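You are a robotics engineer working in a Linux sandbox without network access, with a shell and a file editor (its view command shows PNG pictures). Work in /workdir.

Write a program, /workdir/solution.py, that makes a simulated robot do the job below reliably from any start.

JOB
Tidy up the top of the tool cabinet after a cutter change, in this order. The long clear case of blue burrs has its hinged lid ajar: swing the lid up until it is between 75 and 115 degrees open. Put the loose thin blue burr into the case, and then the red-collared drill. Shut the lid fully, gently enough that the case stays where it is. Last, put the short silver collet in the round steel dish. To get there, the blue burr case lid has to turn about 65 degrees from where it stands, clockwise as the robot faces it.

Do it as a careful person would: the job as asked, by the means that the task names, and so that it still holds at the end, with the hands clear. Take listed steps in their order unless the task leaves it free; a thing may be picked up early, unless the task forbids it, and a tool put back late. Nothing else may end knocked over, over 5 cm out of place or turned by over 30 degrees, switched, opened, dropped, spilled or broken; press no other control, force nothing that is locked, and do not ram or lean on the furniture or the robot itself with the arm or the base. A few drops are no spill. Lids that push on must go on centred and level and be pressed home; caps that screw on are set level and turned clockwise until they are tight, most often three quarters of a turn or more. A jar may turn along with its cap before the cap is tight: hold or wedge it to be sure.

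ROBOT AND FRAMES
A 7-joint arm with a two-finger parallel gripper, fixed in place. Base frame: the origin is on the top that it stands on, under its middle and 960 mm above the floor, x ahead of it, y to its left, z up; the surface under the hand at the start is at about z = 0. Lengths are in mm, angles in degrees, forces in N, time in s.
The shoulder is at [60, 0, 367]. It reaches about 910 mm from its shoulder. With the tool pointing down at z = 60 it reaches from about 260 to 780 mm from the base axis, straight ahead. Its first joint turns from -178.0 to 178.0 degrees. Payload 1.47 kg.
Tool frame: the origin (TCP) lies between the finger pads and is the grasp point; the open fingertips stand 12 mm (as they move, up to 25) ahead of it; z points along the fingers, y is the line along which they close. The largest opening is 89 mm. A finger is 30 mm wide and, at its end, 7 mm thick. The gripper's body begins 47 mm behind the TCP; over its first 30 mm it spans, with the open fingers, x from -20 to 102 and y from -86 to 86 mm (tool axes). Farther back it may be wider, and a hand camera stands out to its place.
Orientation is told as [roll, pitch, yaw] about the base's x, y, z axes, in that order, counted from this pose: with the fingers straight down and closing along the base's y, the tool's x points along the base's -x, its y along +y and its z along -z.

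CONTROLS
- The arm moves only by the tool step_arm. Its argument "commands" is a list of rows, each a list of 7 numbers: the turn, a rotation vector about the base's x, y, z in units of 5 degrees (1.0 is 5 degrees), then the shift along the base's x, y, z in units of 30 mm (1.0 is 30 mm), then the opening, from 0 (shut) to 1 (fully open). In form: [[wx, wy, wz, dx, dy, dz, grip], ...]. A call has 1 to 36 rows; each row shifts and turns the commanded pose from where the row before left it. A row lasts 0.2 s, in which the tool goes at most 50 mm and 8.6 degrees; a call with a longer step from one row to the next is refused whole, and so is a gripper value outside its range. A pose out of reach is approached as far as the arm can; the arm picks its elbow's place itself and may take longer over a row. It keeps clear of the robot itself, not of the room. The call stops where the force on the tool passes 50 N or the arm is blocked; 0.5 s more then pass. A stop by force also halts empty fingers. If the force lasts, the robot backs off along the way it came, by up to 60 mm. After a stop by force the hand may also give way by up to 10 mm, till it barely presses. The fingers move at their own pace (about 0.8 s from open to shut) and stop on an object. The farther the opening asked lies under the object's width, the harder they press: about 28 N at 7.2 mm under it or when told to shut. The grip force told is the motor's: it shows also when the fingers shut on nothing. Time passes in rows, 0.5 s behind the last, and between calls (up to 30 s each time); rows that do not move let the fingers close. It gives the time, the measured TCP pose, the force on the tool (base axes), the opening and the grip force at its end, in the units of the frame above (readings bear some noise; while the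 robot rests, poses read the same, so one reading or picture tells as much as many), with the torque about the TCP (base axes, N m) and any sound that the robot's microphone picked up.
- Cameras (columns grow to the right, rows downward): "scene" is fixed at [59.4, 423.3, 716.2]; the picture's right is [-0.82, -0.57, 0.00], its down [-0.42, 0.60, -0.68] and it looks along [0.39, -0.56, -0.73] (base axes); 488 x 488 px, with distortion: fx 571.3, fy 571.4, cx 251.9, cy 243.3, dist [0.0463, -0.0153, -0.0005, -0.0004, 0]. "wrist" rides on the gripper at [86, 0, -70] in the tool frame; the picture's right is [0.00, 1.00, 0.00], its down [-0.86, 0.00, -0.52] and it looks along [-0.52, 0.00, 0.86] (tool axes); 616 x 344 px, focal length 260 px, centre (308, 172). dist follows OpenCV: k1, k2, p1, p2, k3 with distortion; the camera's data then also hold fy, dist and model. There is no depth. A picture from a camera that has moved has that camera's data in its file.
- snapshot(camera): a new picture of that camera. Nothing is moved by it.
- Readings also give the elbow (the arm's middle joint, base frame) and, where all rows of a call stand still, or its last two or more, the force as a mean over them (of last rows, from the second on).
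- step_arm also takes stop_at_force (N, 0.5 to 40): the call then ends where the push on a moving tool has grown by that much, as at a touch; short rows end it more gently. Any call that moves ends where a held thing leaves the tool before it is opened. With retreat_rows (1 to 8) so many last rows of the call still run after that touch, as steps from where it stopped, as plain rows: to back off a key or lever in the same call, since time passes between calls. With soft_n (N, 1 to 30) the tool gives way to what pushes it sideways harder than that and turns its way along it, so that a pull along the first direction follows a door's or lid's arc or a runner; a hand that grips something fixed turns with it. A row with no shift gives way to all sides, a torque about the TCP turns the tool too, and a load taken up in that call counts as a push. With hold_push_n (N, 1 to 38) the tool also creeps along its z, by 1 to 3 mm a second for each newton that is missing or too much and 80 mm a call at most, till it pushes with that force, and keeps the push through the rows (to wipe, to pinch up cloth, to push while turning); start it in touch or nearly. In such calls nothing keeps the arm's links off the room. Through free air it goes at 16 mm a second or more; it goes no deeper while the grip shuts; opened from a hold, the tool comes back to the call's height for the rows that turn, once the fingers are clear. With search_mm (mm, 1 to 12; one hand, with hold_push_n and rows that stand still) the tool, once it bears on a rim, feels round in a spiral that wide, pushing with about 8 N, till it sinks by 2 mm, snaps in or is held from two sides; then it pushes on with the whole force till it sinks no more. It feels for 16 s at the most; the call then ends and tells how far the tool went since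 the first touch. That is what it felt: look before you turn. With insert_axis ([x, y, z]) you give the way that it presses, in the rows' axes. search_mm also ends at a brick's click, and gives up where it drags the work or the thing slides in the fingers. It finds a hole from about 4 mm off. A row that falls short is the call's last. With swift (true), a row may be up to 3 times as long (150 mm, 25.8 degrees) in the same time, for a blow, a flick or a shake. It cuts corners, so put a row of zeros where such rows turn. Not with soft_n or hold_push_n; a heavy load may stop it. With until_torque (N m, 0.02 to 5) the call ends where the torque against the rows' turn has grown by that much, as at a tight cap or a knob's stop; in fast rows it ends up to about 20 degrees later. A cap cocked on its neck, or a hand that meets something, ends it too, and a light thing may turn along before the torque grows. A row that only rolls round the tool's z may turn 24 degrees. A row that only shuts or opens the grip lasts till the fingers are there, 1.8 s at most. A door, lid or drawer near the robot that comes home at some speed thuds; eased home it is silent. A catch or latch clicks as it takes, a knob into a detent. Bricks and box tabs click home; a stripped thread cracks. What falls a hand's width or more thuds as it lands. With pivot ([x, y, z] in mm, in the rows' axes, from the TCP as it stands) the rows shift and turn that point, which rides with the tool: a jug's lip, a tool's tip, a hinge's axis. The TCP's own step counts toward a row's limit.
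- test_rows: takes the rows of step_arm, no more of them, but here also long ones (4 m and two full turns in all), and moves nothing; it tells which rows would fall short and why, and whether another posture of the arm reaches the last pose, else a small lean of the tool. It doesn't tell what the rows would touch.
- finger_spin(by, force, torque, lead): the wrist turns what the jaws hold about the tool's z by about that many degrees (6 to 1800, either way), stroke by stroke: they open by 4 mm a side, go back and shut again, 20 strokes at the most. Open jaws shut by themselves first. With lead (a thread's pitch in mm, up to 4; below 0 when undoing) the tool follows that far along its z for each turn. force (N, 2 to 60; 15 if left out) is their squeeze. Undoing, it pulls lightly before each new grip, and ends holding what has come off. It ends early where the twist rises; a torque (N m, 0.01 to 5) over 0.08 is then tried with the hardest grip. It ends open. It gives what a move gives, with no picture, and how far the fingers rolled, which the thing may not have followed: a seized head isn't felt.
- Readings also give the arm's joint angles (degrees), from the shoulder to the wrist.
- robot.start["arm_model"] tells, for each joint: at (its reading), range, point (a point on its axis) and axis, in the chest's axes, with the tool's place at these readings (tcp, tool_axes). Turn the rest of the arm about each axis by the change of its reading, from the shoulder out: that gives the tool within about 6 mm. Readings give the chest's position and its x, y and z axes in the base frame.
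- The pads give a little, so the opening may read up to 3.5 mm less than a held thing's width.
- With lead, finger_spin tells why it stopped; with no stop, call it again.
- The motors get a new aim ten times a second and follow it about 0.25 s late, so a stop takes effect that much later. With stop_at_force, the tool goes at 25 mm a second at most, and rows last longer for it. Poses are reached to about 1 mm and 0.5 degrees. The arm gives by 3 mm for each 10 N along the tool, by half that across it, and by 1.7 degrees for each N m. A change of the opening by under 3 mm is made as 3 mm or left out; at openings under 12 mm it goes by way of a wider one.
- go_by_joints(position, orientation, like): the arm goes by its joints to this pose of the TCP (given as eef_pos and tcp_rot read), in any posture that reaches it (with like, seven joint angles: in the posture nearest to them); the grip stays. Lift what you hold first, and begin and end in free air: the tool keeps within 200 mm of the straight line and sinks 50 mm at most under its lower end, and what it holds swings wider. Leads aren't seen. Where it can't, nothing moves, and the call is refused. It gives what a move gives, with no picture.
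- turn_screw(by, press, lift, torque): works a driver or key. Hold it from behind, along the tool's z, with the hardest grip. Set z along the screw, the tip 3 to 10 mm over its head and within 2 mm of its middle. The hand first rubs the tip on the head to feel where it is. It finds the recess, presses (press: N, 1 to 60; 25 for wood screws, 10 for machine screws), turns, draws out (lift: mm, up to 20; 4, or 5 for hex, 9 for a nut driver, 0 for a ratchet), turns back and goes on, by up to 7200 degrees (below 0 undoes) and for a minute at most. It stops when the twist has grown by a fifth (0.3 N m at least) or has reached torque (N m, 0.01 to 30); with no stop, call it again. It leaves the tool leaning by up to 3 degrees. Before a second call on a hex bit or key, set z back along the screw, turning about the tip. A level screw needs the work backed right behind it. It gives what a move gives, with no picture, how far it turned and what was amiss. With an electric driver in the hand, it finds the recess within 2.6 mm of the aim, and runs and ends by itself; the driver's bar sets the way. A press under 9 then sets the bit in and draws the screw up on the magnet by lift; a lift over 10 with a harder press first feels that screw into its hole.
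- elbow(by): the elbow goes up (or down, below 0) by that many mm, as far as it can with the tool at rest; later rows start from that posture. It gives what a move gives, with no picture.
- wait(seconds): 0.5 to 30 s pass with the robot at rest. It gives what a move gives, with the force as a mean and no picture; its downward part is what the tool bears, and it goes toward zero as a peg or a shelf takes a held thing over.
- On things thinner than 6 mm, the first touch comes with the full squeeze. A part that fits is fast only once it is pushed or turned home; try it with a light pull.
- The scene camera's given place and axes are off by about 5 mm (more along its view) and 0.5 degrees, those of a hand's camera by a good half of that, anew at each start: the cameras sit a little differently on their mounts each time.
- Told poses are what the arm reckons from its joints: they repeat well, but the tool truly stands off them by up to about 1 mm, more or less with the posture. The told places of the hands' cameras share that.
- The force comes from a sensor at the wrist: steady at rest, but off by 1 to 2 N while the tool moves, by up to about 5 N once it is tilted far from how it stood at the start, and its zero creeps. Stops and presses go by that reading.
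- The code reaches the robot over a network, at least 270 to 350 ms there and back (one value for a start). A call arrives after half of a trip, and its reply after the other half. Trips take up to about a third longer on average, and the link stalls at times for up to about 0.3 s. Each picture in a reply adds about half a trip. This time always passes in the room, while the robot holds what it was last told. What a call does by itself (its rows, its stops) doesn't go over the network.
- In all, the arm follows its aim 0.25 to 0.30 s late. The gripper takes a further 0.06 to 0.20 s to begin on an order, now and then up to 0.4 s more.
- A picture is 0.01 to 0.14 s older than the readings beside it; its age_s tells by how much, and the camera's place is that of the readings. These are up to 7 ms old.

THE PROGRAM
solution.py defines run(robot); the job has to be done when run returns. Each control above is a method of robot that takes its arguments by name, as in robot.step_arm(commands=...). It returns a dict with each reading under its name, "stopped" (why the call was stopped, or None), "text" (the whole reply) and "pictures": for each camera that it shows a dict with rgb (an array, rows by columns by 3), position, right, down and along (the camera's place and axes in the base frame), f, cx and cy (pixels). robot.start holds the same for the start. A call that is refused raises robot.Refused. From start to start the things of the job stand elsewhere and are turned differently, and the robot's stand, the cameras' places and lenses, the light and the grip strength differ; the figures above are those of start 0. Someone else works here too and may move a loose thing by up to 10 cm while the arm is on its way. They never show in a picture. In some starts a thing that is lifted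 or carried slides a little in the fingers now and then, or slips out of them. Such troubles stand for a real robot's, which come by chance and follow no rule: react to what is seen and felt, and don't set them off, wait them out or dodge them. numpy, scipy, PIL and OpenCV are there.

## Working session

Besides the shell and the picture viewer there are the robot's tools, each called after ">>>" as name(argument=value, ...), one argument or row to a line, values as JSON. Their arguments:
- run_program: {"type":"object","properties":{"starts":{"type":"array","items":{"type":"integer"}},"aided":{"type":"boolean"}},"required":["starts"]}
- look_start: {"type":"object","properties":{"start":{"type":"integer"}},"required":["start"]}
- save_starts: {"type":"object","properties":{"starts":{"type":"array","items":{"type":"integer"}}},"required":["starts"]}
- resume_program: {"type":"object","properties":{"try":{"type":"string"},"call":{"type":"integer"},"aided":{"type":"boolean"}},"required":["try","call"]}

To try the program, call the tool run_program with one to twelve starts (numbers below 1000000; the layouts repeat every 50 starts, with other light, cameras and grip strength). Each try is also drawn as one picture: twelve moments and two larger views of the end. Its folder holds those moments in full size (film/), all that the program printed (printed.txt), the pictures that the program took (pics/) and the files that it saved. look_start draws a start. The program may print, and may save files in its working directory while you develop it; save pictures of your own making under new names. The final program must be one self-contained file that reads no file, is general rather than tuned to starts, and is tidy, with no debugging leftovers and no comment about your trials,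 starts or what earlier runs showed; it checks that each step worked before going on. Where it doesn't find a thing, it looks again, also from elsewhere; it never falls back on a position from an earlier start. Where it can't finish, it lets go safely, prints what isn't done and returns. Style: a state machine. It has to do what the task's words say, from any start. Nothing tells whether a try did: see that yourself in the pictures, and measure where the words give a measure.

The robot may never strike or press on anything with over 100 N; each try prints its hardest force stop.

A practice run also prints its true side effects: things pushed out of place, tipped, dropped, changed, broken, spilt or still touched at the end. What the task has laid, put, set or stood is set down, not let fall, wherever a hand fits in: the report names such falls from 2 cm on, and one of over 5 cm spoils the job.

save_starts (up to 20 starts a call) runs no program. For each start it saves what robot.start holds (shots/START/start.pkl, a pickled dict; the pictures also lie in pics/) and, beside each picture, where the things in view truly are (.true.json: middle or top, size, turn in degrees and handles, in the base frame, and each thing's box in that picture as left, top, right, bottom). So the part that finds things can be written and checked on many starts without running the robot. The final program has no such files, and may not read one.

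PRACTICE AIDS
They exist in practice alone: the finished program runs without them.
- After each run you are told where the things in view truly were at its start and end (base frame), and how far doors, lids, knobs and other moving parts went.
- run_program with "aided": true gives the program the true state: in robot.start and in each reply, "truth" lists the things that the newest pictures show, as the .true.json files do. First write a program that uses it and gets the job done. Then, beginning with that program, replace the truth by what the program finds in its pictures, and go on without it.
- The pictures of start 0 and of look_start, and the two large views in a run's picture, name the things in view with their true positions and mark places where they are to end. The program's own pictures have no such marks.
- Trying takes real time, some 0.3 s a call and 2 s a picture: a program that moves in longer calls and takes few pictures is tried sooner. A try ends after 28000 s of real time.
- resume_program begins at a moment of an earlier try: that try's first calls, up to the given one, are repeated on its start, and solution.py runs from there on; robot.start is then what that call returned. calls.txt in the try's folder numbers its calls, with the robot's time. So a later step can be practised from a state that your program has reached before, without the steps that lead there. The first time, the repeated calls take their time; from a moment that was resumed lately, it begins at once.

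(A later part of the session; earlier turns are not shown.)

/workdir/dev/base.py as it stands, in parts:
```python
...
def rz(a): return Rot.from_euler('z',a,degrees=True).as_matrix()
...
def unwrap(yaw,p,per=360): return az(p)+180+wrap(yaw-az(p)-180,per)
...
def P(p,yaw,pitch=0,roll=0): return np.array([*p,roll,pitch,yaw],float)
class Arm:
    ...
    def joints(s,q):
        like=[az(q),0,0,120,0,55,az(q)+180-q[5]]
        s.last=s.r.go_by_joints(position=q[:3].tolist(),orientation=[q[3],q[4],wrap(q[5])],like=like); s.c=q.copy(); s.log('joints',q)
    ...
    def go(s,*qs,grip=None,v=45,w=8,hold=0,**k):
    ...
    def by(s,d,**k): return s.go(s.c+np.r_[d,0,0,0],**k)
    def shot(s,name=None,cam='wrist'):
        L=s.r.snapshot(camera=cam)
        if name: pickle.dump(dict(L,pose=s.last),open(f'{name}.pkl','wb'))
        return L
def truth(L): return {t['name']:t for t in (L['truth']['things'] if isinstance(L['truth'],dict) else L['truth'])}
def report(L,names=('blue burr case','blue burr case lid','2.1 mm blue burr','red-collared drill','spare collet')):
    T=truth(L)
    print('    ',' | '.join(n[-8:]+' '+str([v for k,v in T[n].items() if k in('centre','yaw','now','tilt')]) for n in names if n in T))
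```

>>> run_program(
  starts=[0],
  aided=true,
)

```text
start 0: the program ran to its end; ended at 128 s after 78 calls; force stops 0; side effects: spare nut tipped; picture: runs/006_start0/film.png
truly, at the start (base frame, mm): blue burr case lid middle [420.0, 77.0, 28.0], turned to 29.9 degrees (shut 0.0, open 175.0); 2.1 mm blue burr middle [430.0, 220.0, 1.0], turned 180.0 degrees; blue burr case middle [417.0, 83.0, 7.0], turned 28.0 degrees; red-collared drill middle [350.0, 220.0, 3.0], turned 180.0 degrees; spare collet middle [350.0, -11.0, 5.0], turned 180.0 degrees; screw dish middle [487.0, -110.0, 11.0], turned -12.0 degrees; 1.8 mm blue burr middle [435.0, 88.0, 7.0], turned 28.0 degrees; 1.7 mm blue burr middle [429.0, 84.0, 7.0], turned 28.0 degrees; 1.6 mm blue burr middle [422.0, 81.0, 7.0], turned 28.0 degrees; 1.5 mm blue burr middle [416.0, 78.0, 7.0], turned 28.0 degrees; 1.4 mm blue burr middle [409.0, 74.0, 7.0], turned 28.0 degrees; 1.2 mm blue burr middle [403.0, 71.0, 7.0], turned 28.0 degrees; collared gold burr middle [396.0, 67.0, 7.0], turned 28.0 degrees; 1.0 mm blue burr middle [390.0, 64.0, 7.0], turned 28.0 degrees; spare nut middle [484.0, -87.0, 4.0], turned 8.0 degrees; spare nut middle [470.0, -96.0, 4.0], turned -12.0 degrees
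truly, at the end (base frame, mm): blue burr case lid middle [422.0, 83.0, 15.0], turned to -0.0 degrees (shut 0.0, open 175.0); 2.1 mm blue burr middle [433.0, 220.0, 1.0], turned -180.0 degrees; blue burr case middle [422.0, 83.0, 7.0], turned 28.0 degrees; red-collared drill middle [452.0, 95.0, 9.0], turned 37.0 degrees; spare collet middle [486.0, -110.0, 6.0], turned 180.0 degrees; screw dish middle [487.0, -110.0, 11.0], turned -12.0 degrees; spare nut middle [466.0, -95.0, 6.0], turned -105.0 degrees; spare nut middle [465.0, -111.0, 4.0], turned 28.0 degrees; spare nut middle [483.0, -87.0, 4.0], turned 8.0 degrees; 1.0 mm blue burr middle [394.0, 64.0, 7.0], turned 28.0 degrees; collared gold burr middle [401.0, 67.0, 7.0], turned 28.0 degrees; 1.2 mm blue burr middle [407.0, 71.0, 7.0], turned 28.0 degrees; 1.4 mm blue burr middle [414.0, 74.0, 7.0], turned 28.0 degrees; 1.5 mm blue burr middle [420.0, 78.0, 7.0], turned 28.0 degrees; 1.6 mm blue burr middle [427.0, 81.0, 7.0], turned 28.0 degrees; 1.7 mm blue burr middle [433.0, 85.0, 7.0], turned 28.0 degrees
truly, parts that move: blue burr case lid turns from 0 (shut) to 175 (open) degrees: 29.9 at the start, -0 to 94 on the way, -0 at the end; top tool cabinet drawer slides from 0 (shut) to 375 (open) mm: 0 at the start, 0 to 0 on the way, 0 at the end; second tool cabinet drawer slides from 0 (shut) to 375 (open) mm: 0 at the start, 0 to 0 on the way, 0 at the end
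tool changed by as much a [] []
go [350.1, -10.8, 25.6, -0.1, 0.0, 90.2] -> [350.0, -10.8, 25.2] [-0.1, 0.0, 90.2] F [0.3, 0.1, -0.1] gap 26.8 0.2 J [-2, 22, 0, 161, 0, -3, 87] t 112.0 None [] []
go [350.1, -10.8, 25.6, -0.1, 0.0, 90.2] -> [350.0, -10.8, 25.2] [-0.1, 0.0, 90.2] F [0.0, 0.1, -0.3] gap 11.2 28.1 J [-2, 22, 0, 161, 0, -3, 87] t 113.9 None [] []
     urr case [[422.0, 83.0, 7.0], 28.0, 0] | case lid [[422.0, 83.0, 15.0], -0.0] | lue burr [[433.0, 220.0, 1.0], -180.0, 90] | ed drill [[452.0, 95.0, 9.0], 37.0, 86] | e collet [[350.0, -11.0, 5.0], -180.0, 90]
go [350.1, -10.8, 50.6, -0.1, 0.0, 90.2] -> [349.5, -10.7, 50.1] [-0.1, 0.0, 90.2] F [0.1, 0.0, -0.6] gap 11.2 27.7 J [-2, 14, 0, 163, 0, 1, 87] t 116.2 None [] []
     urr case [[422.0, 83.0, 7.0], 28.0, 0] | case lid [[422.0, 83.0, 15.0], -0.0] | lue burr [[433.0, 220.0, 1.0], -180.0, 90] | ed drill [[452.0, 95.0, 9.0], 37.0, 86] | e collet [[350.0, -11.0, 30.0], -180.0, 90]
go [487.0, -110.0, 65.0, 0.0, 0.0, 90.0] -> [486.7, -110.4, 64.9] [0.0, 0.0, 89.7] F [-0.2, -0.1, -0.4] gap 11.2 27.4 J [-12, 26, -1, 134, 1, 19, 74] t 118.7 None [] []
     urr case [[422.0, 83.0, 7.0], 28.0, 0] | case lid [[422.0, 83.0, 15.0], -0.0] | lue burr [[433.0, 220.0, 1.0], -180.0, 90] | ed drill [[452.0, 95.0, 9.0], 37.0, 86] | e collet [[487.0, -111.0, 45.0], 180.0, 90]
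go [487.0, -110.0, 22.0, 0.0, 0.0, 90.0] -> [487.2, -109.7, 30.1] [0.0, 0.0, 89.7] F [0.5, 0.1, -0.5] gap 11.2 27.6 J [-12, 32, -1, 132, 2, 15, 74] t 122.8 stopped in row 14: the force on the tool changed by as much  [] []
go [487.2, -109.7, 31.1, 0.0, 0.0, 89.7] -> [487.2, -110.1, 31.4] [-0.1, 0.0, 89.7] F [0.4, -0.2, -0.3] gap 11.2 27.7 J [-12, 32, -1, 132, 2, 15, 74] t 123.9 None [] []
go [487.2, -109.7, 31.1, 0.0, 0.0, 89.7] -> [487.0, -110.0, 31.2] [0.0, 0.0, 89.7] F [0.3, -0.4, -0.4] gap 20.0 0.2 J [-12, 32, -1, 132, 2, 15, 74] t 125.8 None [] []
     urr case [[422.0, 83.0, 7.0], 28.0, 0] | case lid [[422.0, 83.0, 15.0], -0.0] | lue burr [[433.0, 220.0, 1.0], -180.0, 90] | ed drill [[452.0, 95.0, 9.0], 37.0, 86] | e collet [[486.0, -110.0, 6.0], 180.0, 90]
go [487.2, -109.7, 111.1, 0.0, 0.0, 89.7] -> [486.1, -109.7, 110.9] [-0.1, 0.0, 89.7] F [0.2, -0.3, -0.2] gap 20.0 0.0 J [-11, 18, -2, 135, 1, 26, 74] t 127.6 None [] []
     urr case [[422.0, 83.0, 7.0], 28.0, 0] | case lid [[422.0, 83.0, 15.0], -0.0] | lue burr [[433.0, 220.0, 1.0], -180.0, 90] | ed drill [[452.0, 95.0, 9.0], 37.0, 86] | e collet [[486.0, -110.0, 6.0], 180.0, 90]
```

```bash
cd /workdir/runs/006_start0; cat printed.txt | sed 's/\.0\([],]\)/\1/g' | cut -c1-215 | head -120; python3 - <<'E'
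import pickle,cv2,numpy as np
g=lambda n,c='wrist':pickle.load(open(f'{n}.pkl','rb'))['pictures'][c]['rgb'][...,::-1]
up=lambda i,s=3:cv2.resize(i,None,fx=s,fy=s,interpolation=cv2.INTER_CUBIC)
cv2.imwrite('/tmp/a.png',np.vstack([np.hstack([up(g(k)[130:290,228:388],3) for k in r.split()]) for r in ('b0 b1 b2 b3','d1 d2 d3 d4','d5 d6 d7 k3','k4 k5 k6 c5')]))
E
```

```text
     urr case [[417, 83, 7], 28, 0] | case lid [[420, 77, 28], 29.9] | lue burr [[430, 220, 1], 180, 90] | ed drill [[350, 220, 3], 180, 90] | e collet [[350, -11, 5], 180, 90]
joints [388.8, 136, 250, 0, 0, 208] -> [388.4, 136.1, 249.4] [-0.2, 0.1, -152] F [0.1, 0.3, -0.3] gap 88.8 0.1 J [24, -15, -1, 147, 0, 48, -5] t 3.5 None [] []
go [388.8, 136, 250, 0, 0, 208] -> [388.5, 136.1, 249.6] [-0.2, 0.1, -151.9] F [0, 0.1, -0.3] gap 0.0 22.5 J [24, -15, -1, 147, 0, 48, -5] t 5.4 None [] []
go [387.4, 138.8, 60.5, 45, 0, 208] -> [388, 140, 60.5] [45, 0.2, -152.2] F [-2.4, 0.1, 0.9] gap 0.0 22.2 J [30, 29, 12, 136, -67, 55, 74] t 7.6 None [] []
go [397.6, 119.4, 38.6, 45, 0, 208] -> [398.3, 119.6, 38.2] [44.9, 0.2, -152.2] F [-2.8, 0.4, 0.8] gap 0.0 22.4 J [29, 33, 9, 136, -72, 52, 77] t 9.7 None [] []
go [429.5, 59.6, 79.1, 0, 0, 208] -> [429.8, 59.7, 78.5] [-0.2, 0.1, -152] F [0.1, 0, -0.2] gap 0.0 22.2 J [-20, 18, 24, 147, -24, 17, 0] t 16.6 None [] []
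go [423.8, 70.2, 79.1, 0, 0, 208] -> [424, 70.7, 78.7] [-0.1, 0.1, -152] F [0.2, -0.3, -0.3] gap 0.0 22.7 J [-18, 17, 24, 148, -25, 17, 1] t 17.9 None [] []
go [423.8, 70.2, 129.1, 0, 0, 208] -> [424, 70.4, 128.2] [-0.1, 0.1, -152] F [0.3, 0, 0] gap 0.0 22.7 J [-25, 6, 35, 149, -9, 25, -10] t 19.1 None [] []
     urr case [[418, 81, 7], 27, 0] | case lid [[434, 49, 35], 93.9] | lue burr [[430, 220, 1], 180, 90] | ed drill [[350, 220, 3], 180, 90] | e collet [[350, -11, 5], 180, 90]
go [430, 220, 70, 0, 0, 270] -> [430.7, 220.3, 68.8] [-0.2, -0.1, -90.1] F [0.1, 0, -0.1] gap 20.0 0.1 J [-8, 30, 34, 133, -41, 26, -29] t 22.6 None [] []
     urr case [[418, 81, 7], 27, 0] | case lid [[434, 49, 35], 93.9] | lue burr [[430, 220, 1], 180, 90] | ed drill [[350, 220, 3], 180, 90] | e collet [[350, -11, 5], 180, 90]
go [430, 220, 32, 0, 0, 270] -> [430.4, 220, 31.2] [-0.2, -0.1, -90.2] F [0.2, 0.1, 0] gap 20.0 0.0 J [-3, 36, 28, 131, -47, 22, -24] t 24.4 None [] []
     urr case [[418, 81, 7], 27, 0] | case lid [[434, 49, 35], 93.9] | lue burr [[430, 220, 1], 180, 90] | ed drill [[350, 220, 3], 180, 90] | e collet [[350, -11, 5], 180, 90]
go [430, 220, 20, 0, 0, 270] -> [431.2, 219.9, 25.3] [-0.1, 0, -90.2] F [-0.3, -0.1, 0.5] gap 20.0 0.0 J [-2, 37, 27, 130, -48, 21, -24] t 26.9 stopped in row 7: the force on the tool changed by as much a [] []
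go [431.2, 219.9, 25.8, -0.1, 0, 269.8] -> [431.3, 219.9, 25.3] [-0.1, 0, -90.2] F [-0.3, 0.1, 0.4] gap 20.0 0.1 J [-2, 37, 27, 130, -48, 21, -24] t 28.0 None [] []
go [431.2, 219.9, 25.8, -0.1, 0, 269.8] -> [431.9, 220.2, 27.1] [-0.1, -0.1, -90.2] F [0.6, 0.2, 0.7] gap 0.0 22.9 J [-2, 37, 27, 130, -47, 22, -24] t 30.1 stopped in row 3: the held thing left the tool; the command
     urr case [[418, 81, 7], 27, 0] | case lid [[434, 49, 35], 93.9] | lue burr [[433, 220, 1], -180, 90] | ed drill [[350, 220, 3], 180, 90] | e collet [[350, -11, 5], 180, 90]
go [431.9, 220.2, 52.1, -0.1, -0.1, 269.8] -> [431.6, 220.1, 52] [-0.1, 0, -90.1] F [0.2, 0, -0.1] gap 0.0 23.1 J [-6, 33, 31, 132, -43, 24, -27] t 32.5 None [] []
     urr case [[418, 81, 7], 27, 0] | case lid [[434, 49, 35], 93.9] | lue burr [[433, 220, 1], -180, 90] | ed drill [[350, 220, 3], 180, 90] | e collet [[350, -11, 5], 180, 90]
go [440.7, 92.6, 60, 0, 0, 117] -> [441.2, 92.9, 59.5] [0.2, -0.2, 117.2] F [0.1, 0.3, -0.3] gap 0.0 22.7 J [3, 22, 8, 143, -11, 14, 84] t 38.8 None [] []
     urr case [[418, 81, 7], 27, 0] | case lid [[434, 49, 35], 93.9] | lue burr [[433, 220, 1], -180, 90] | ed drill [[350, 220, 3], 180, 90] | e collet [[350, -11, 5], 180, 90]
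go [441.6, 90.8, 35, 0, 0, 117] -> [442.9, 91.5, 34.8] [0.2, -0.2, 117.2] F [-0.1, 0.1, -0.1] gap 0.0 22.5 J [5, 27, 5, 142, -13, 11, 85] t 41.5 None [] []
     urr case [[418, 81, 7], 27, 0] | case lid [[434, 49, 35], 93.9] | lue burr [[433, 220, 1], -180, 90] | ed drill [[350, 220, 3], 180, 90] | e collet [[350, -11, 5], 180, 90]
go [441.6, 90.8, 35, 0, 0, 117] -> [442.9, 91.3, 35.1] [0.1, -0.1, 117.2] F [0.3, 0.2, 1.1] gap 12.8 0.3 J [5, 27, 5, 142, -13, 11, 85] t 44.0 None [] []
     urr case [[420, 82, 7], 28, 0] | case lid [[436, 50, 35], 93.9] | lue burr [[433, 220, 1], -180, 90] | ed drill [[350, 220, 3], 180, 90] | e collet [[350, -11, 5], 180, 90]
go [441.6, 90.8, 50, 0, 0, 117] -> [442.7, 91.7, 49.1] [0.2, -0.2, 117.2] F [0.1, -0.3, -0.4] gap 12.8 0.0 J [4, 24, 7, 143, -12, 13, 85] t 46.0 None [] []
go [415.3, 90.8, 100, 0, 0, 117] -> [416.2, 91.1, 99] [0.2, 0.1, 116.8] F [0.1, -0.1, -0.4] gap 12.8 0.0 J [1, 11, 11, 149, -7, 19, 82] t 47.4 None [] []
     urr case [[420, 81, 7], 28, 0] | case lid [[436, 50, 35], 93.9] | lue burr [[433, 220, 1], -180, 90] | ed drill [[350, 220, 3], 180, 90] | e collet [[350, -11, 5], 180, 90]
go [350, 220, 70, 0, 0, 270] -> [350.1, 221.4, 69.7] [0.2, 0.1, -90.1] F [0.3, 0.3, 0.1] gap 20.0 0.1 J [1, 20, 29, 148, -36, 16, -25] t 53.4 None [] []
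     urr case [[420, 81, 7], 28, 0] | case lid [[436, 50, 35], 93.9] | lue burr [[433, 220, 1], -180, 90] | ed drill [[350, 220, 3], 180, 90] | e collet [[350, -11, 5], 180, 90]
go [350, 220, 32, 0, 0, 270] -> [350, 221.4, 31.2] [0.2, 0.1, -90.1] F [0, 0.2, -0.1] gap 20.0 0.0 J [10, 28, 18, 144, -47, 11, -17] t 55.1 None [] []
     urr case [[420, 81, 7], 28, 0] | case lid [[436, 50, 35], 93.9] | lue burr [[433, 220, 1], -180, 90] | ed drill [[350, 220, 3], 180, 90] | e collet [[350, -11, 5], 180, 90]
go [350, 220, 20, 0, 0, 270] -> [350.7, 221.8, 25.3] [0.2, 0, -90.1] F [-0.4, -0.1, 0.2] gap 20.0 0.1 J [11, 29, 16, 144, -48, 11, -16] t 57.6 stopped in row 6: the force on the tool changed by as much a [] []
go [350.7, 221.8, 25.8, 0.2, 0, 269.9] -> [350.7, 221.8, 25.3] [0.2, 0.1, -90.1] F [-0.1, -0.1, 0.1] gap 20.0 0.0 J [11, 29, 16, 144, -48, 11, -15] t 58.7 None [] []
go [350.7, 221.8, 25.8, 0.2, 0, 269.9] -> [350.7, 221.8, 25.5] [0.2, 0.1, -90.1] F [-0.4, 0, 0.4] gap 7.2 28.2 J [11, 29, 16, 144, -48, 11, -15] t 60.5 None [] []
     urr case [[420, 81, 7], 28, 0] | case lid [[436, 50, 35], 93.9] | lue burr [[433, 220, 1], -180, 90] | ed drill [[351, 220, 3], 177, 89] | e collet [[350, -11, 5], 180, 90]
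go [350.7, 221.8, 50.8, 0.2, 0, 269.9] -> [350.2, 221.7, 50.6] [0.2, 0, -90.1] F [-0.2, -0.1, -0.5] gap 7.2 27.9 J [5, 24, 23, 146, -42, 14, -21] t 62.9 None [] []
     urr case [[420, 81, 7], 28, 0] | case lid [[436, 50, 35], 93.9] | lue burr [[433, 220, 1], -180, 90] | ed drill [[350, 220, 28], 178, 89] | e collet [[350, -11, 5], 180, 90]
go [448.9, 96.4, 60, 0, 0, 298] -> [448.5, 96.1, 59.5] [-0.1, 0, -62.1] F [0, 0.2, -0.3] gap 7.2 27.5 J [-21, 27, 29, 140, -39, 20, -74] t 66.0 None [] []
     urr case [[420, 81, 7], 28, 0] | case lid [[436, 50, 35], 93.9] | lue burr [[433, 220, 1], -180, 90] | ed drill [[449, 95, 37], -154, 89] | e collet [[350, -11, 5], 180, 90]
go [449.8, 94.6, 35, 0, 0, 298] -> [450.9, 96, 38.3] [0.2, 0, -62] F [-1.6, 0.5, 8.6] gap 7.2 27.8 J [-17, 31, 24, 138, -44, 17, -71] t 68.8 None [] []
     urr case [[421, 81, 7], 28, 0] | case lid [[438, 50, 34], 93.9] | lue burr [[433, 220, 1], -180, 90] | ed drill [[452, 94, 16], -154, 89] | e collet [[350, -11, 5], 180, 90]
go [449.8, 94.6, 35, 0, 0, 298] -> [451, 96.1, 39.3] [0.3, 0, -62] F [0.1, 0.1, 1.1] gap 12.8 0.2 J [-17, 30, 24, 138, -43, 17, -71] t 71.9 None [] []
SHORT (np.float64(4.711227435335896), 0.3000220984178252)
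     urr case [[424, 83, 7], 28, 0] | case lid [[441, 51, 35], 94] | lue burr [[433, 220, 1], -180, 90] | ed drill [[454, 95, 9], 37, 86] | e collet [[350, -11, 5], 180, 90]
go [451, 96.1, 54.3, 0.3, 0, 298] -> [449.1, 94.3, 49.6] [-0.2, 0, -62] F [0, 0.1, -0.3] gap 12.8 0.1 J [-19, 28, 27, 139, -41, 19, -73] t 73.8 None [] []
SHORT (np.float64(5.379591062525093), 0.5000368306963753)
go [419.3, 91.8, 100, 0, 0, 298] -> [419.1, 92.1, 100.2] [-0.2, -0.1, -62] F [0.4, -0.2, -0.4] gap 12.8 0.0 J [-30, 15, 40, 148, -27, 22, -83] t 75.3 None [] []
     urr case [[423, 82, 7], 28, 0] | case lid [[439, 50, 35], 94] | lue burr [[433, 220, 1], -180, 90] | ed drill [[453, 94, 9], 37, 86] | e collet [[350, -11, 5], 180, 90]
go [423, 82, 120, 0, 0, 208] -> [423.2, 82.9, 119.9] [0.1, 0.1, -152] F [0, 0, 0.2] gap 0.0 22.2 J [-17, 8, 28, 149, -10, 23, -7] t 79.0 None [] []
go [453.7, 24.3, 70.2, -25, 0, 208] -> [454.7, 25.2, 70.1] [-25.1, 0.1, -151.8] F [0.6, 0, -0.6] gap 0.0 22.8 J [-37, 30, 30, 131, 8, 36, -43] t 80.9 None [] []
go [434.7, 60, 72.6, -15, 0, 208] -> [435.3, 60.4, 72.4] [-15, 0.1, -151.9] F [0.5, -0.1, -0.7] gap 0.0 22.8 J [-27, 23, 29, 141, 5, 24, -32] t 85.0 None [] []
     urr case [[422, 83, 7], 28, 0] | case lid [[431, 64, 35], 63.5] | lue burr [[433, 220, 1], -180, 90] | ed drill [[452, 95, 9], 37, 86] | e collet [[350, -11, 5], 180, 90]
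go [423.3, 80.5, 61, -7.5, 0, 208] -> [423.9, 81.2, 61.3] [-7.4, 0.3, -152] F [0.3, 0.1, 0] gap 0.0 22.7 J [-14, 21, 21, 146, -2, 15, -19] t 88.7 None [] []
     urr case [[421, 83, 7], 28, 0] | case lid [[425, 77, 28], 31.9] | lue burr [[433, 220, 1], -180, 90] | ed drill [[452, 96, 9], 37, 86] | e collet [[350, -11, 5], 180, 90]
go [417.6, 89.3, 48.4, -2.5, 0, 208] -> [418.7, 89.8, 48.5] [-2.3, 0.3, -152.1] F [0.3, -0.2, -0.4] gap 0.0 22.6 J [0, 22, 11, 147, -10, 10, -7] t 91.6 None [] []
     urr case [[421, 83, 7], 28, 0] | case lid [[422, 82, 21], 11.7] | lue burr [[433, 220, 1], -180, 90] | ed drill [[452, 96, 9], 37, 86] | e collet [[350, -11, 5], 180, 90]
go [416.2, 92.1, 38.2, 0, 0, 208] -> [417.7, 93, 40.2] [-0.2, 0.1, -152] F [-0.1, 0.2, 0.1] gap 0.0 21.5 J [5, 24, 5, 147, -13, 9, -3] t 95.2 stopped in row 11: the force on the tool changed by as much  [] []
     urr case [[421, 83, 7], 28, 0] | case lid [[421, 83, 15], -0] | lue burr [[433, 220, 1], -180, 90] | ed drill [[452, 95, 9], 37, 86] | e collet [[350, -11, 5], 180, 90]
clock: 95.2
eef_pos: [417.7, 93, 40.2]
tcp_rot: [-0.2, 0.1, -152]
wrist_force: [-0.1, 0.2, 0.1]
moment: [-0.04, 0.03, 0]
finger_gap: 0.0
gripper_force: 21.5
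joint angles: [5.7, 24, 5.9, 147.4, -13.8, 9, -3.3]
elbow: [225, 22, 613.9]
joints allow a turn about the tool's z of: [240, -210]
chest position: [-0.1, 0.2, 367.1]
chest axes: [[1, 0, 0], [0, 1, 0], [0, 0, 1]]
heard: click
stopped in row 11: the force on the tool changed by as much as was asked; the commanded pose now lies on the row's line, as far along as the tool got
go [417.7, 93, 36.2, -0.2, 0.1, 208] -> [418.2, 93, 40.2] [-0.2, 0.1, -152] F [-0.1, -0.1, 1] gap 0.0 21.9 J [5, 24, 5, 147, -13, 9, -3] t 98.4 stopped in row 8: the force on the tool changed by as much a [] []
     urr case [[422, 83, 7], 28, 0] | case lid [[422, 83, 15], -0] | lue burr [[433, 220, 1], -180, 90] | ed drill [[452, 95, 9], 37, 86] | e collet [[350, -11, 5], 180, 90]
clock: 98.4
eef_pos: [418.2, 93, 40.2]
tcp_rot: [-0.2, 0.1, -152]
wrist_force: [-0.1, -0.1, 1]
moment: [-0.04, 0.03, -0.01]
finger_gap: 0.0
gripper_force: 21.9
joint angles: [5.8, 24, 5.8, 147.3, -13.8, 9, -3.2]
elbow: [226.1, 22, 613]
joints allow a turn about the tool's z of: [240, -210]
chest position: [-0.1, 0.2, 367.1]
chest axes: [[1, 0, 0], [0, 1, 0], [0, 0, 1]]
stopped in row 8: the force on the tool changed by as much as was asked; the commanded pose now lies on the row's line, as far along as the tool got
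go [418.2, 93, 110.2, -0.2, 0.1, 208] -> [418.5, 93.5, 109.8] [-0.2, 0.1, -152] F [0.4, -0.4, -0.3] gap 0.0 23.1 J [0, 9, 14, 149, -5, 21, -9] t 100.9 None [] []
     urr case [[422, 83, 7], 28, 0] | case lid [[422, 83, 15], -0] | lue burr [[433, 220, 1], -180, 90] | ed drill [[452, 95, 9], 37, 86] | e collet [[350, -11, 5], 180, 90]
go [350, -11, 70, 0, 0, 90] -> [350.1, -10.3, 69.9] [-0.1, 0, 90.2] F [-0.2, -0.2, -0.1] gap 26.8 0.0 J [-2, 9, 0, 164, 0, 6, 87] t 106.6 None [] []
     urr case [[422, 83, 7], 28, 0] | case lid [[422, 83, 15], -0] | lue burr [[433, 220, 1], -180, 90] | ed drill [[452, 95, 9], 37, 86] | e collet [[350, -11, 5], 180, 90]
go [350, -11, 32, 0, 0, 90] -> [349.8, -10.6, 32] [-0.1, 0, 90.2] F [0.3, 0, -0.1] gap 26.8 0.0 J [-2, 20, 0, 162, 0, -2, 87] t 108.3 None [] []
     urr case [[422, 83, 7], 28, 0] | case lid [[422, 83, 15], -0] | lue burr [[433, 220, 1], -180, 90] | ed drill [[452, 95, 9], 37, 86] | e collet [[350, -11, 5], 180, 90]
go [350, -11, 20, 0, 0, 90] -> [350.1, -10.8, 25.1] [-0.1, 0, 90.2] F [-0.2, 0.1, 0.3] gap 26.8 0.2 J [-2, 22, 0, 161, 0, -3, 87] t 111.0 stopped in row 7: the force on the tool changed by as much a [] []
go [350.1, -10.8, 25.6, -0.1, 0, 90.2] -> [350, -10.8, 25.2] [-0.1, 0, 90.2] F [0.3, 0.1, -0.1] gap 26.8 0.2 J [-2, 22, 0, 161, 0, -3, 87] t 112.0 None [] []
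go [350.1, -10.8, 25.6, -0.1, 0, 90.2] -> [350, -10.8, 25.2] [-0.1, 0, 90.2] F [0, 0.1, -0.3] gap 11.2 28.1 J [-2, 22, 0, 161, 0, -3, 87] t 113.9 None [] []
     urr case [[422, 83, 7], 28, 0] | case lid [[422, 83, 15], -0] | lue burr [[433, 220, 1], -180, 90] | ed drill [[452, 95, 9], 37, 86] | e collet [[350, -11, 5], -180, 90]
go [350.1, -10.8, 50.6, -0.1, 0, 90.2] -> [349.5, -10.7, 50.1] [-0.1, 0, 90.2] F [0.1, 0, -0.6] gap 11.2 27.7 J [-2, 14, 0, 163, 0, 1, 87] t 116.2 None [] []
     urr case [[422, 83, 7], 28, 0] | case lid [[422, 83, 15], -0] | lue burr [[433, 220, 1], -180, 90] | ed drill [[452, 95, 9], 37, 86] | e collet [[350, -11, 30], -180, 90]
go [487, -110, 65, 0, 0, 90] -> [486.7, -110.4, 64.9] [0, 0, 89.7] F [-0.2, -0.1, -0.4] gap 11.2 27.4 J [-12, 26, -1, 134, 1, 19, 74] t 118.7 None [] []
     urr case [[422, 83, 7], 28, 0] | case lid [[422, 83, 15], -0] | lue burr [[433, 220, 1], -180, 90] | ed drill [[452, 95, 9], 37, 86] | e collet [[487, -111, 45], 180, 90]
go [487, -110, 22, 0, 0, 90] -> [487.2, -109.7, 30.1] [0, 0, 89.7] F [0.5, 0.1, -0.5] gap 11.2 27.6 J [-12, 32, -1, 132, 2, 15, 74] t 122.8 stopped in row 14: the force on the tool changed by as much  [] []
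go [487.2, -109.7, 31.1, 0, 0, 89.7] -> [487.2, -110.1, 31.4] [-0.1, 0, 89.7] F [0.4, -0.2, -0.3] gap 11.2 27.7 J [-12, 32, -1, 132, 2, 15, 74] t 123.9 None [] []
go [487.2, -109.7, 31.1, 0, 0, 89.7] -> [487, -110, 31.2] [0, 0, 89.7] F [0.3, -0.4, -0.4] gap 20.0 0.2 J [-12, 32, -1, 132, 2, 15, 74] t 125.8 None [] []
     urr case [[422, 83, 7], 28, 0] | case lid [[422, 83, 15], -0] | lue burr [[433, 220, 1], -180, 90] | ed drill [[452, 95, 9], 37, 86] | e collet [[486, -110, 6], 180, 90]
go [487.2, -109.7, 111.1, 0, 0, 89.7] -> [486.1, -109.7, 110.9] [-0.1, 0, 89.7] F [0.2, -0.3, -0.2] gap 20.0 0.0 J [-11, 18, -2, 135, 1, 26, 74] t 127.6 None [] []
     urr case [[422, 83, 7], 28, 0] | case lid [[422, 83, 15], -0] | lue burr [[433, 220, 1], -180, 90] | ed drill [[452, 95, 9], 37, 86] | e collet [[486, -110, 6], 180, 90]
```

View /tmp/a.png

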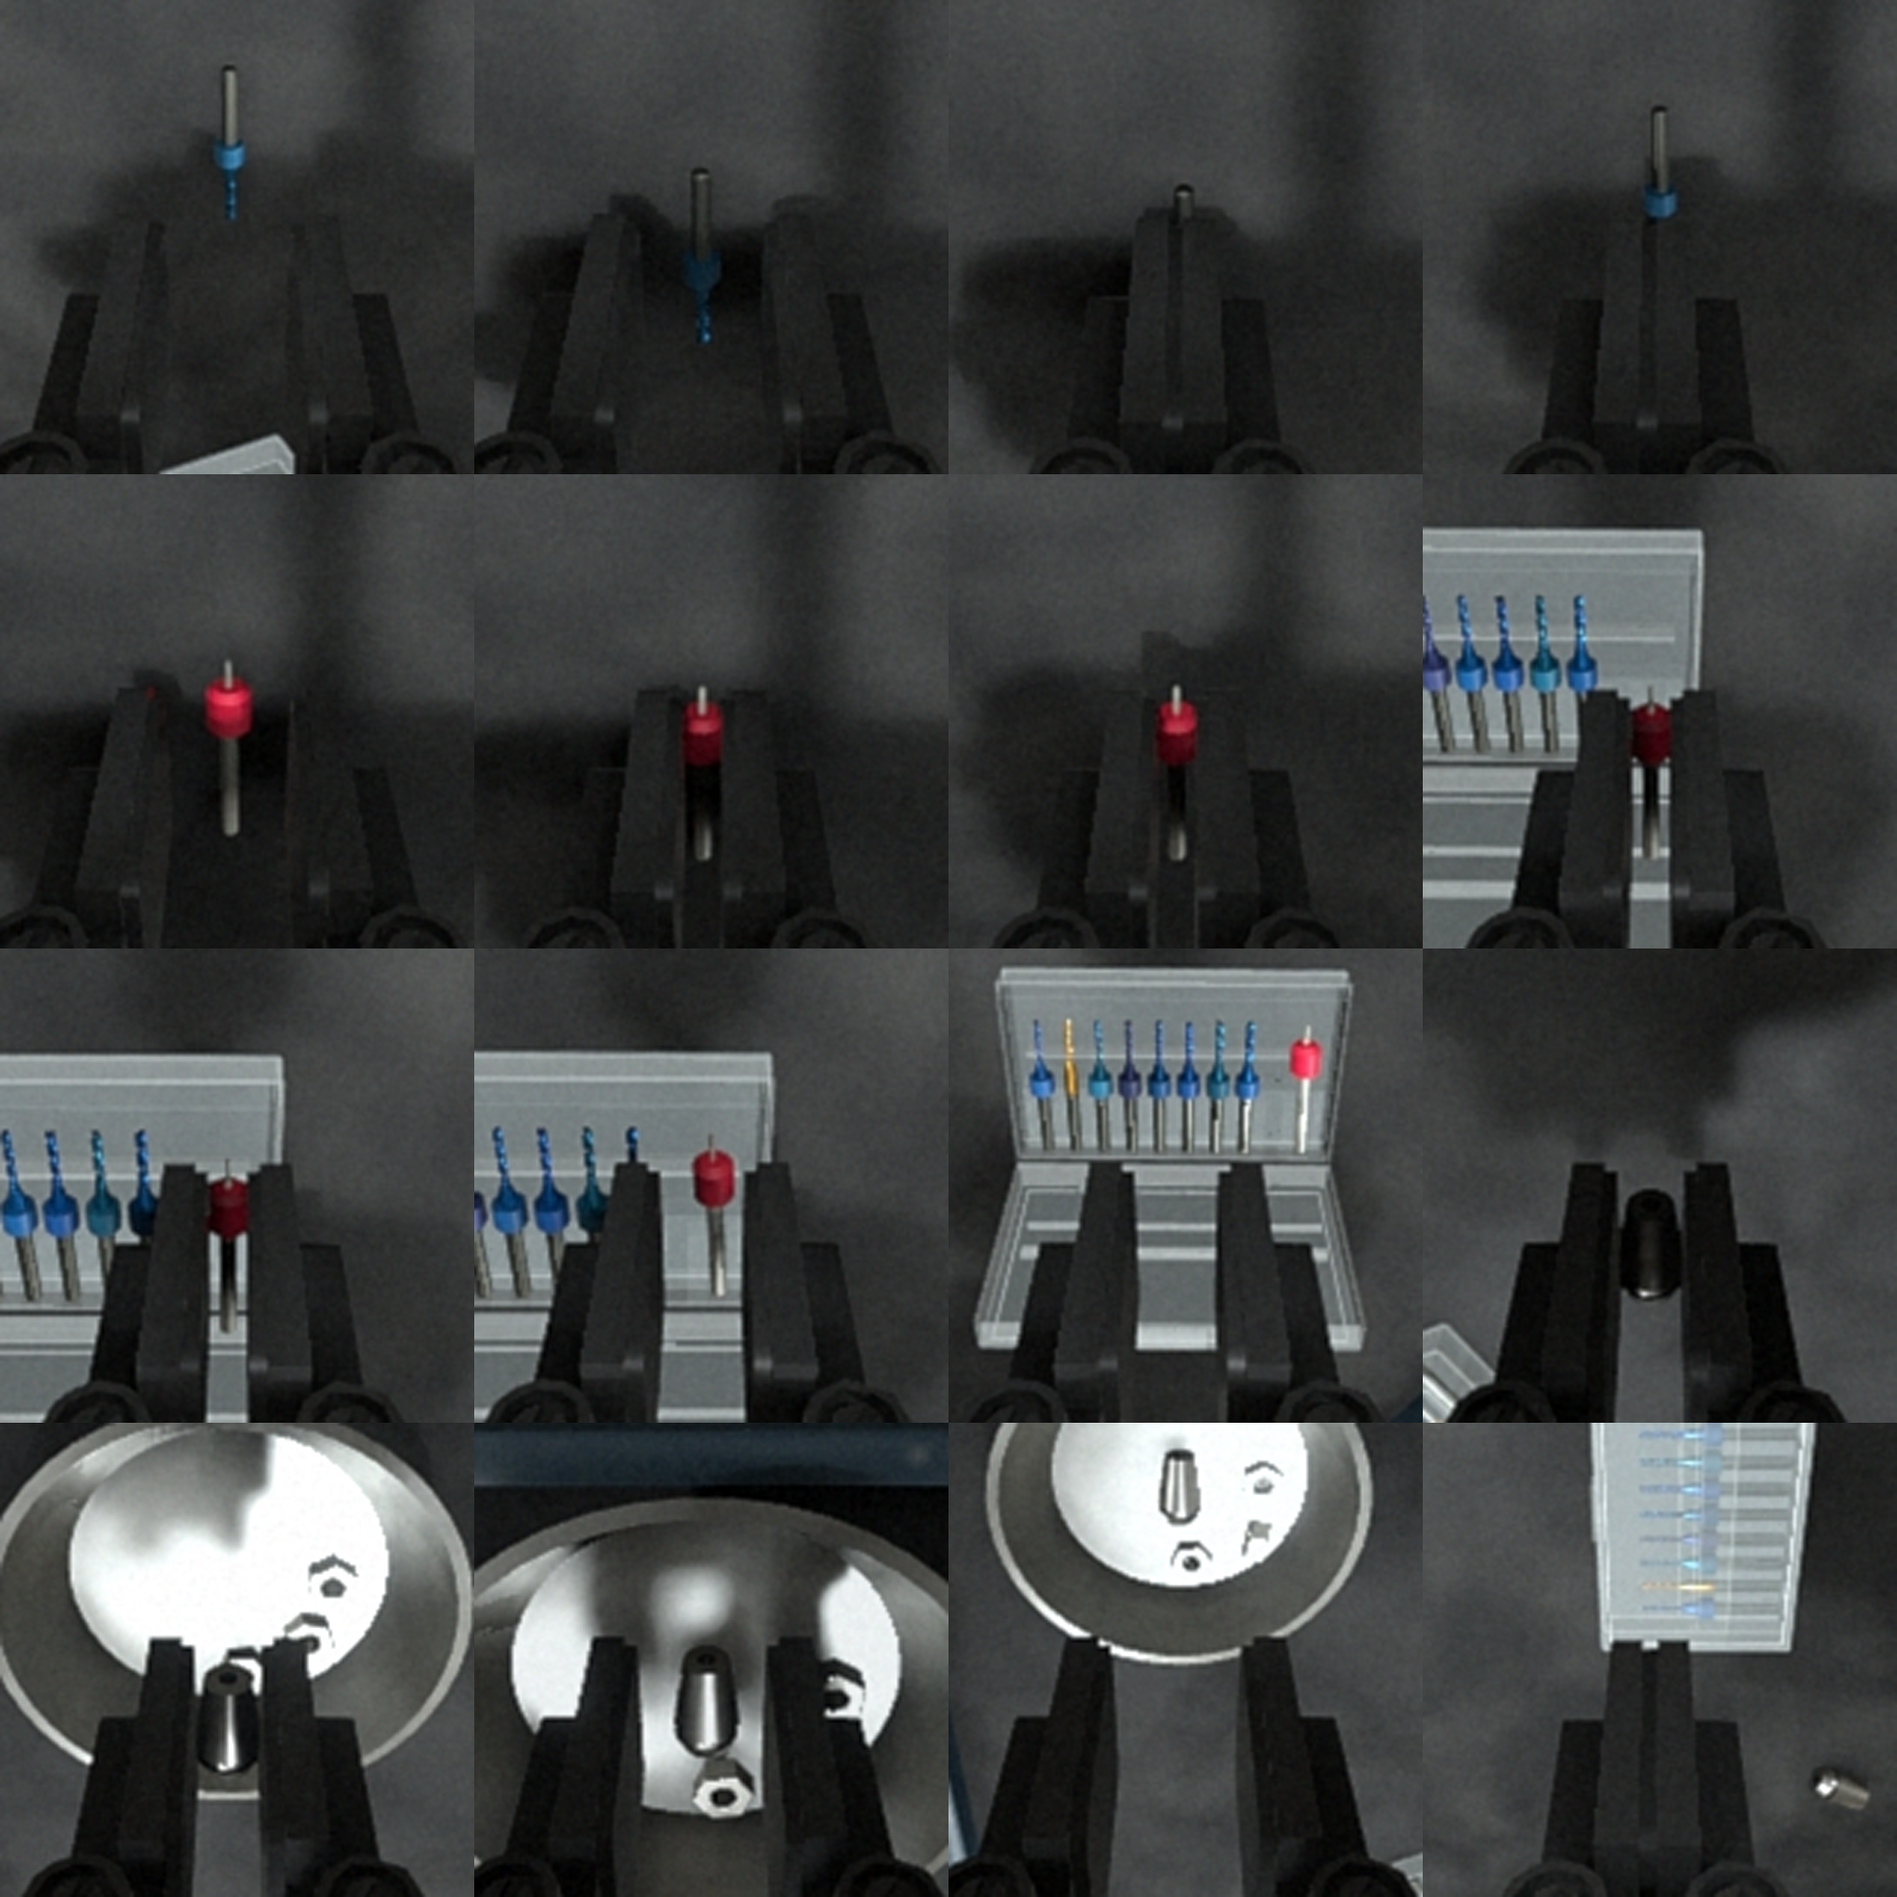

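```bash
cd /workdir; cat > dev/e4.py <<'E'
def run(robot):
    a=Arm(robot)
    T=truth(robot.start)
    n='2.1 mm blue burr'
    def upd(L):
        T.update(truth(L)); report(L,[n])
    p=np.array(T[n]['centre'])*[1,1,0]
    a.joints(P(p+[0,0,200],unwrap(T[n]['yaw']+90,p,180)))
    for i,(pre,g,dx) in enumerate([(0,.22,0),(0.7,.22,0),(1.5,.22,0),(2.5,.22,0),(1.5,.15,0),(1.5,.15,5),(1.5,.15,-5),(1,.15,0),(0.5,.15,0)]):
        p=np.array(T[n]['centre'])*[1,1,0]; yw=unwrap(T[n]['yaw']+90,p,180)
        p=p+rz(yw)@[dx,0,0]
        print('---',pre,g,dx)
        a.go(P(p+[0,0,50],yw),P(p+[0,0,31],yw),grip=g,hold=2)
        a.go(P(p+[0,0,20],yw),v=1.5,stop_at_force=2.5); z=a.c[2]
        a.by([0,0,-pre],hold=2); a.go(grip=0,hold=2)
        a.by([0,0,25],v=5,hold=1); upd(a.shot(f'b{i}'))
        a.go(np.r_[a.c[:2],z+1.5,a.c[3:]],v=8); a.go(grip=.15); a.by([0,0,40]); upd(a.shot())
E
cat dev/base.py dev/e4.py > solution.py
```

```text
(no output)
```

>>> run_program(
  starts=[0],
  aided=true,
)

```text
start 0: the program ran to its end; ended at 129 s after 91 calls; force stops 0; side effects: none; picture: runs/007_start0/film.png
truly, at the start (base frame, mm): blue burr case lid middle [420.0, 77.0, 28.0], turned to 29.9 degrees (shut 0.0, open 175.0); 2.1 mm blue burr middle [430.0, 220.0, 1.0], turned 180.0 degrees; blue burr case middle [417.0, 83.0, 7.0], turned 28.0 degrees; red-collared drill middle [350.0, 220.0, 3.0], turned 180.0 degrees; spare collet middle [350.0, -11.0, 5.0], turned 180.0 degrees; screw dish middle [487.0, -110.0, 11.0], turned -12.0 degrees; 1.8 mm blue burr middle [435.0, 88.0, 7.0], turned 28.0 degrees; 1.7 mm blue burr middle [429.0, 84.0, 7.0], turned 28.0 degrees; 1.6 mm blue burr middle [422.0, 81.0, 7.0], turned 28.0 degrees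; 1.5 mm blue burr middle [416.0, 78.0, 7.0], turned 28.0 degrees; 1.4 mm blue burr middle [409.0, 74.0, 7.0], turned 28.0 degrees; 1.2 mm blue burr middle [403.0, 71.0, 7.0], turned 28.0 degrees; collared gold burr middle [396.0, 67.0, 7.0], turned 28.0 degrees; 1.0 mm blue burr middle [390.0, 64.0, 7.0], turned 28.0 degrees; spare nut middle [484.0, -87.0, 4.0], turned 8.0 degrees; spare nut middle [470.0, -96.0, 4.0], turned -12.0 degrees
truly, at the end (base frame, mm): blue burr case lid middle [420.0, 77.0, 28.0], turned to 29.9 degrees (shut 0.0, open 175.0); 2.1 mm blue burr middle [442.0, 219.0, 1.0], turned 0.0 degrees; blue burr case middle [417.0, 83.0, 7.0], turned 28.0 degrees; red-collared drill middle [350.0, 220.0, 3.0], turned 180.0 degrees; spare collet middle [350.0, -11.0, 5.0], turned 180.0 degrees; screw dish middle [487.0, -110.0, 11.0], turned -12.0 degrees; 1.8 mm blue burr middle [435.0, 88.0, 7.0], turned 28.0 degrees; 1.7 mm blue burr middle [429.0, 84.0, 7.0], turned 28.0 degrees; 1.6 mm blue burr middle [422.0, 81.0, 7.0], turned 28.0 degrees; 1.5 mm blue burr middle [416.0, 78.0, 7.0], turned 28.0 degrees; 1.4 mm blue burr middle [409.0, 74.0, 7.0], turned 28.0 degrees; 1.2 mm blue burr middle [403.0, 71.0, 7.0], turned 28.0 degrees; collared gold burr middle [396.0, 67.0, 7.0], turned 28.0 degrees; 1.0 mm blue burr middle [390.0, 64.0, 7.0], turned 28.0 degrees; top tool cabinet drawer middle [230.0, 169.0, -88.0], slid to 0.0 (shut 0.0, open 375.0); spare nut middle [484.0, -87.0, 4.0], turned 8.0 degrees
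truly, parts that move: blue burr case lid turns from 0 (shut) to 175 (open) degrees: 29.9 at the start, 29.9 to 29.9 on the way, 29.9 at the end; top tool cabinet drawer slides from 0 (shut) to 375 (open) mm: 0 at the start, 0 to 0 on the way, 0 at the end; second tool cabinet drawer slides from 0 (shut) to 375 (open) mm: 0 at the start, 0 to 0 on the way, 0 at the end
 106.1 None [] []
go [437.0, 219.0, 24.0, 0.0, 0.0, 270.0] -> [438.0, 219.5, 27.0] [0.0, 0.0, -90.0] F [0.2, 0.0, 1.6] gap 0.0 22.6 J [29, 32, 0, 133, -1, 14, -58] t 108.3 stopped in row 3: the held thing left the tool; the commande [] []
go [438.0, 219.5, 52.0, 0.0, 0.0, 270.0] -> [437.8, 219.5, 52.2] [0.0, 0.0, -90.0] F [0.2, -0.1, -0.3] gap 0.0 22.1 J [29, 27, 1, 134, -1, 17, -58] t 110.3 None [] []
     lue burr [[439.0, 219.0, 1.0], -180.0, 90]
go [438.0, 219.5, 26.5, 0.0, 0.0, 270.0] -> [438.4, 219.7, 27.0] [0.0, 0.0, -90.0] F [-0.7, -0.5, 2.3] gap 0.0 22.4 J [29, 32, 0, 133, -1, 14, -58] t 112.5 None [] []
go [438.0, 219.5, 26.5, 0.0, 0.0, 270.0] -> [437.4, 219.3, 26.0] [0.0, 0.0, -90.0] F [0.0, -0.3, -0.4] gap 12.8 0.1 J [29, 32, 0, 133, -1, 14, -58] t 113.7 None [] []
go [438.0, 219.5, 66.5, 0.0, 0.0, 270.0] -> [437.2, 219.3, 65.8] [0.1, 0.0, -90.0] F [0.1, -0.3, -0.5] gap 12.8 0.0 J [28, 25, 1, 135, -1, 19, -58] t 114.8 None [] []
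     lue burr [[441.0, 219.0, 1.0], -180.0, 90]
--- 0.5 0.15 0
go [441.0, 219.0, 31.0, 0.0, 0.0, 270.0] -> [440.9, 219.0, 30.7] [0.0, 0.0, -90.0] F [0.3, -0.1, 0.0] gap 12.8 0.1 J [28, 31, 1, 133, -2, 15, -58] t 116.9 None [] []
go [441.0, 219.0, 20.0, 0.0, 0.0, 270.0] -> [440.9, 219.1, 25.3] [0.0, 0.0, -90.0] F [0.3, -0.1, 0.1] gap 12.8 0.1 J [28, 32, 1, 132, -2, 14, -58] t 119.0 stopped in row 6: the force on the tool changed by as much a [] []
go [440.9, 219.1, 24.8, 0.0, 0.0, 270.0] -> [440.9, 219.0, 25.3] [0.0, 0.0, -90.0] F [0.1, -0.1, 0.0] gap 12.8 0.0 J [28, 32, 1, 132, -2, 14, -58] t 120.4 None [] []
go [440.9, 219.1, 24.8, 0.0, 0.0, 270.0] -> [440.7, 219.1, 24.9] [0.0, 0.0, -90.0] F [0.3, -0.3, -0.2] gap 2.8 24.9 J [28, 33, 1, 132, -2, 14, -58] t 122.3 None [] []
go [440.9, 219.1, 49.8, 0.0, 0.0, 270.0] -> [440.7, 219.0, 49.9] [0.0, 0.0, -90.0] F [-0.1, -0.2, -0.7] gap 2.8 25.2 J [28, 28, 1, 134, -2, 17, -58] t 124.3 None [] []
     lue burr [[441.0, 219.0, 27.0], 179.0, 90]
go [440.9, 219.1, 26.8, 0.0, 0.0, 270.0] -> [440.7, 219.1, 26.7] [0.0, 0.0, -90.0] F [0.0, -0.5, -0.2] gap 2.8 25.6 J [28, 32, 1, 132, -2, 14, -57] t 126.2 None [] []
go [440.9, 219.1, 26.8, 0.0, 0.0, 270.0] -> [440.8, 219.2, 26.6] [0.0, 0.0, -90.0] F [0.1, -0.4, -0.3] gap 12.8 0.1 J [28, 32, 1, 132, -2, 14, -57] t 127.5 None [] []
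go [440.9, 219.1, 66.8, 0.0, 0.0, 270.0] -> [440.3, 218.6, 66.2] [0.0, 0.0, -90.0] F [0.1, -0.4, 0.1] gap 12.8 0.1 J [27, 25, 2, 134, -2, 19, -58] t 128.6 None [] []
     lue burr [[442.0, 219.0, 1.0], 0.0, 90]
```

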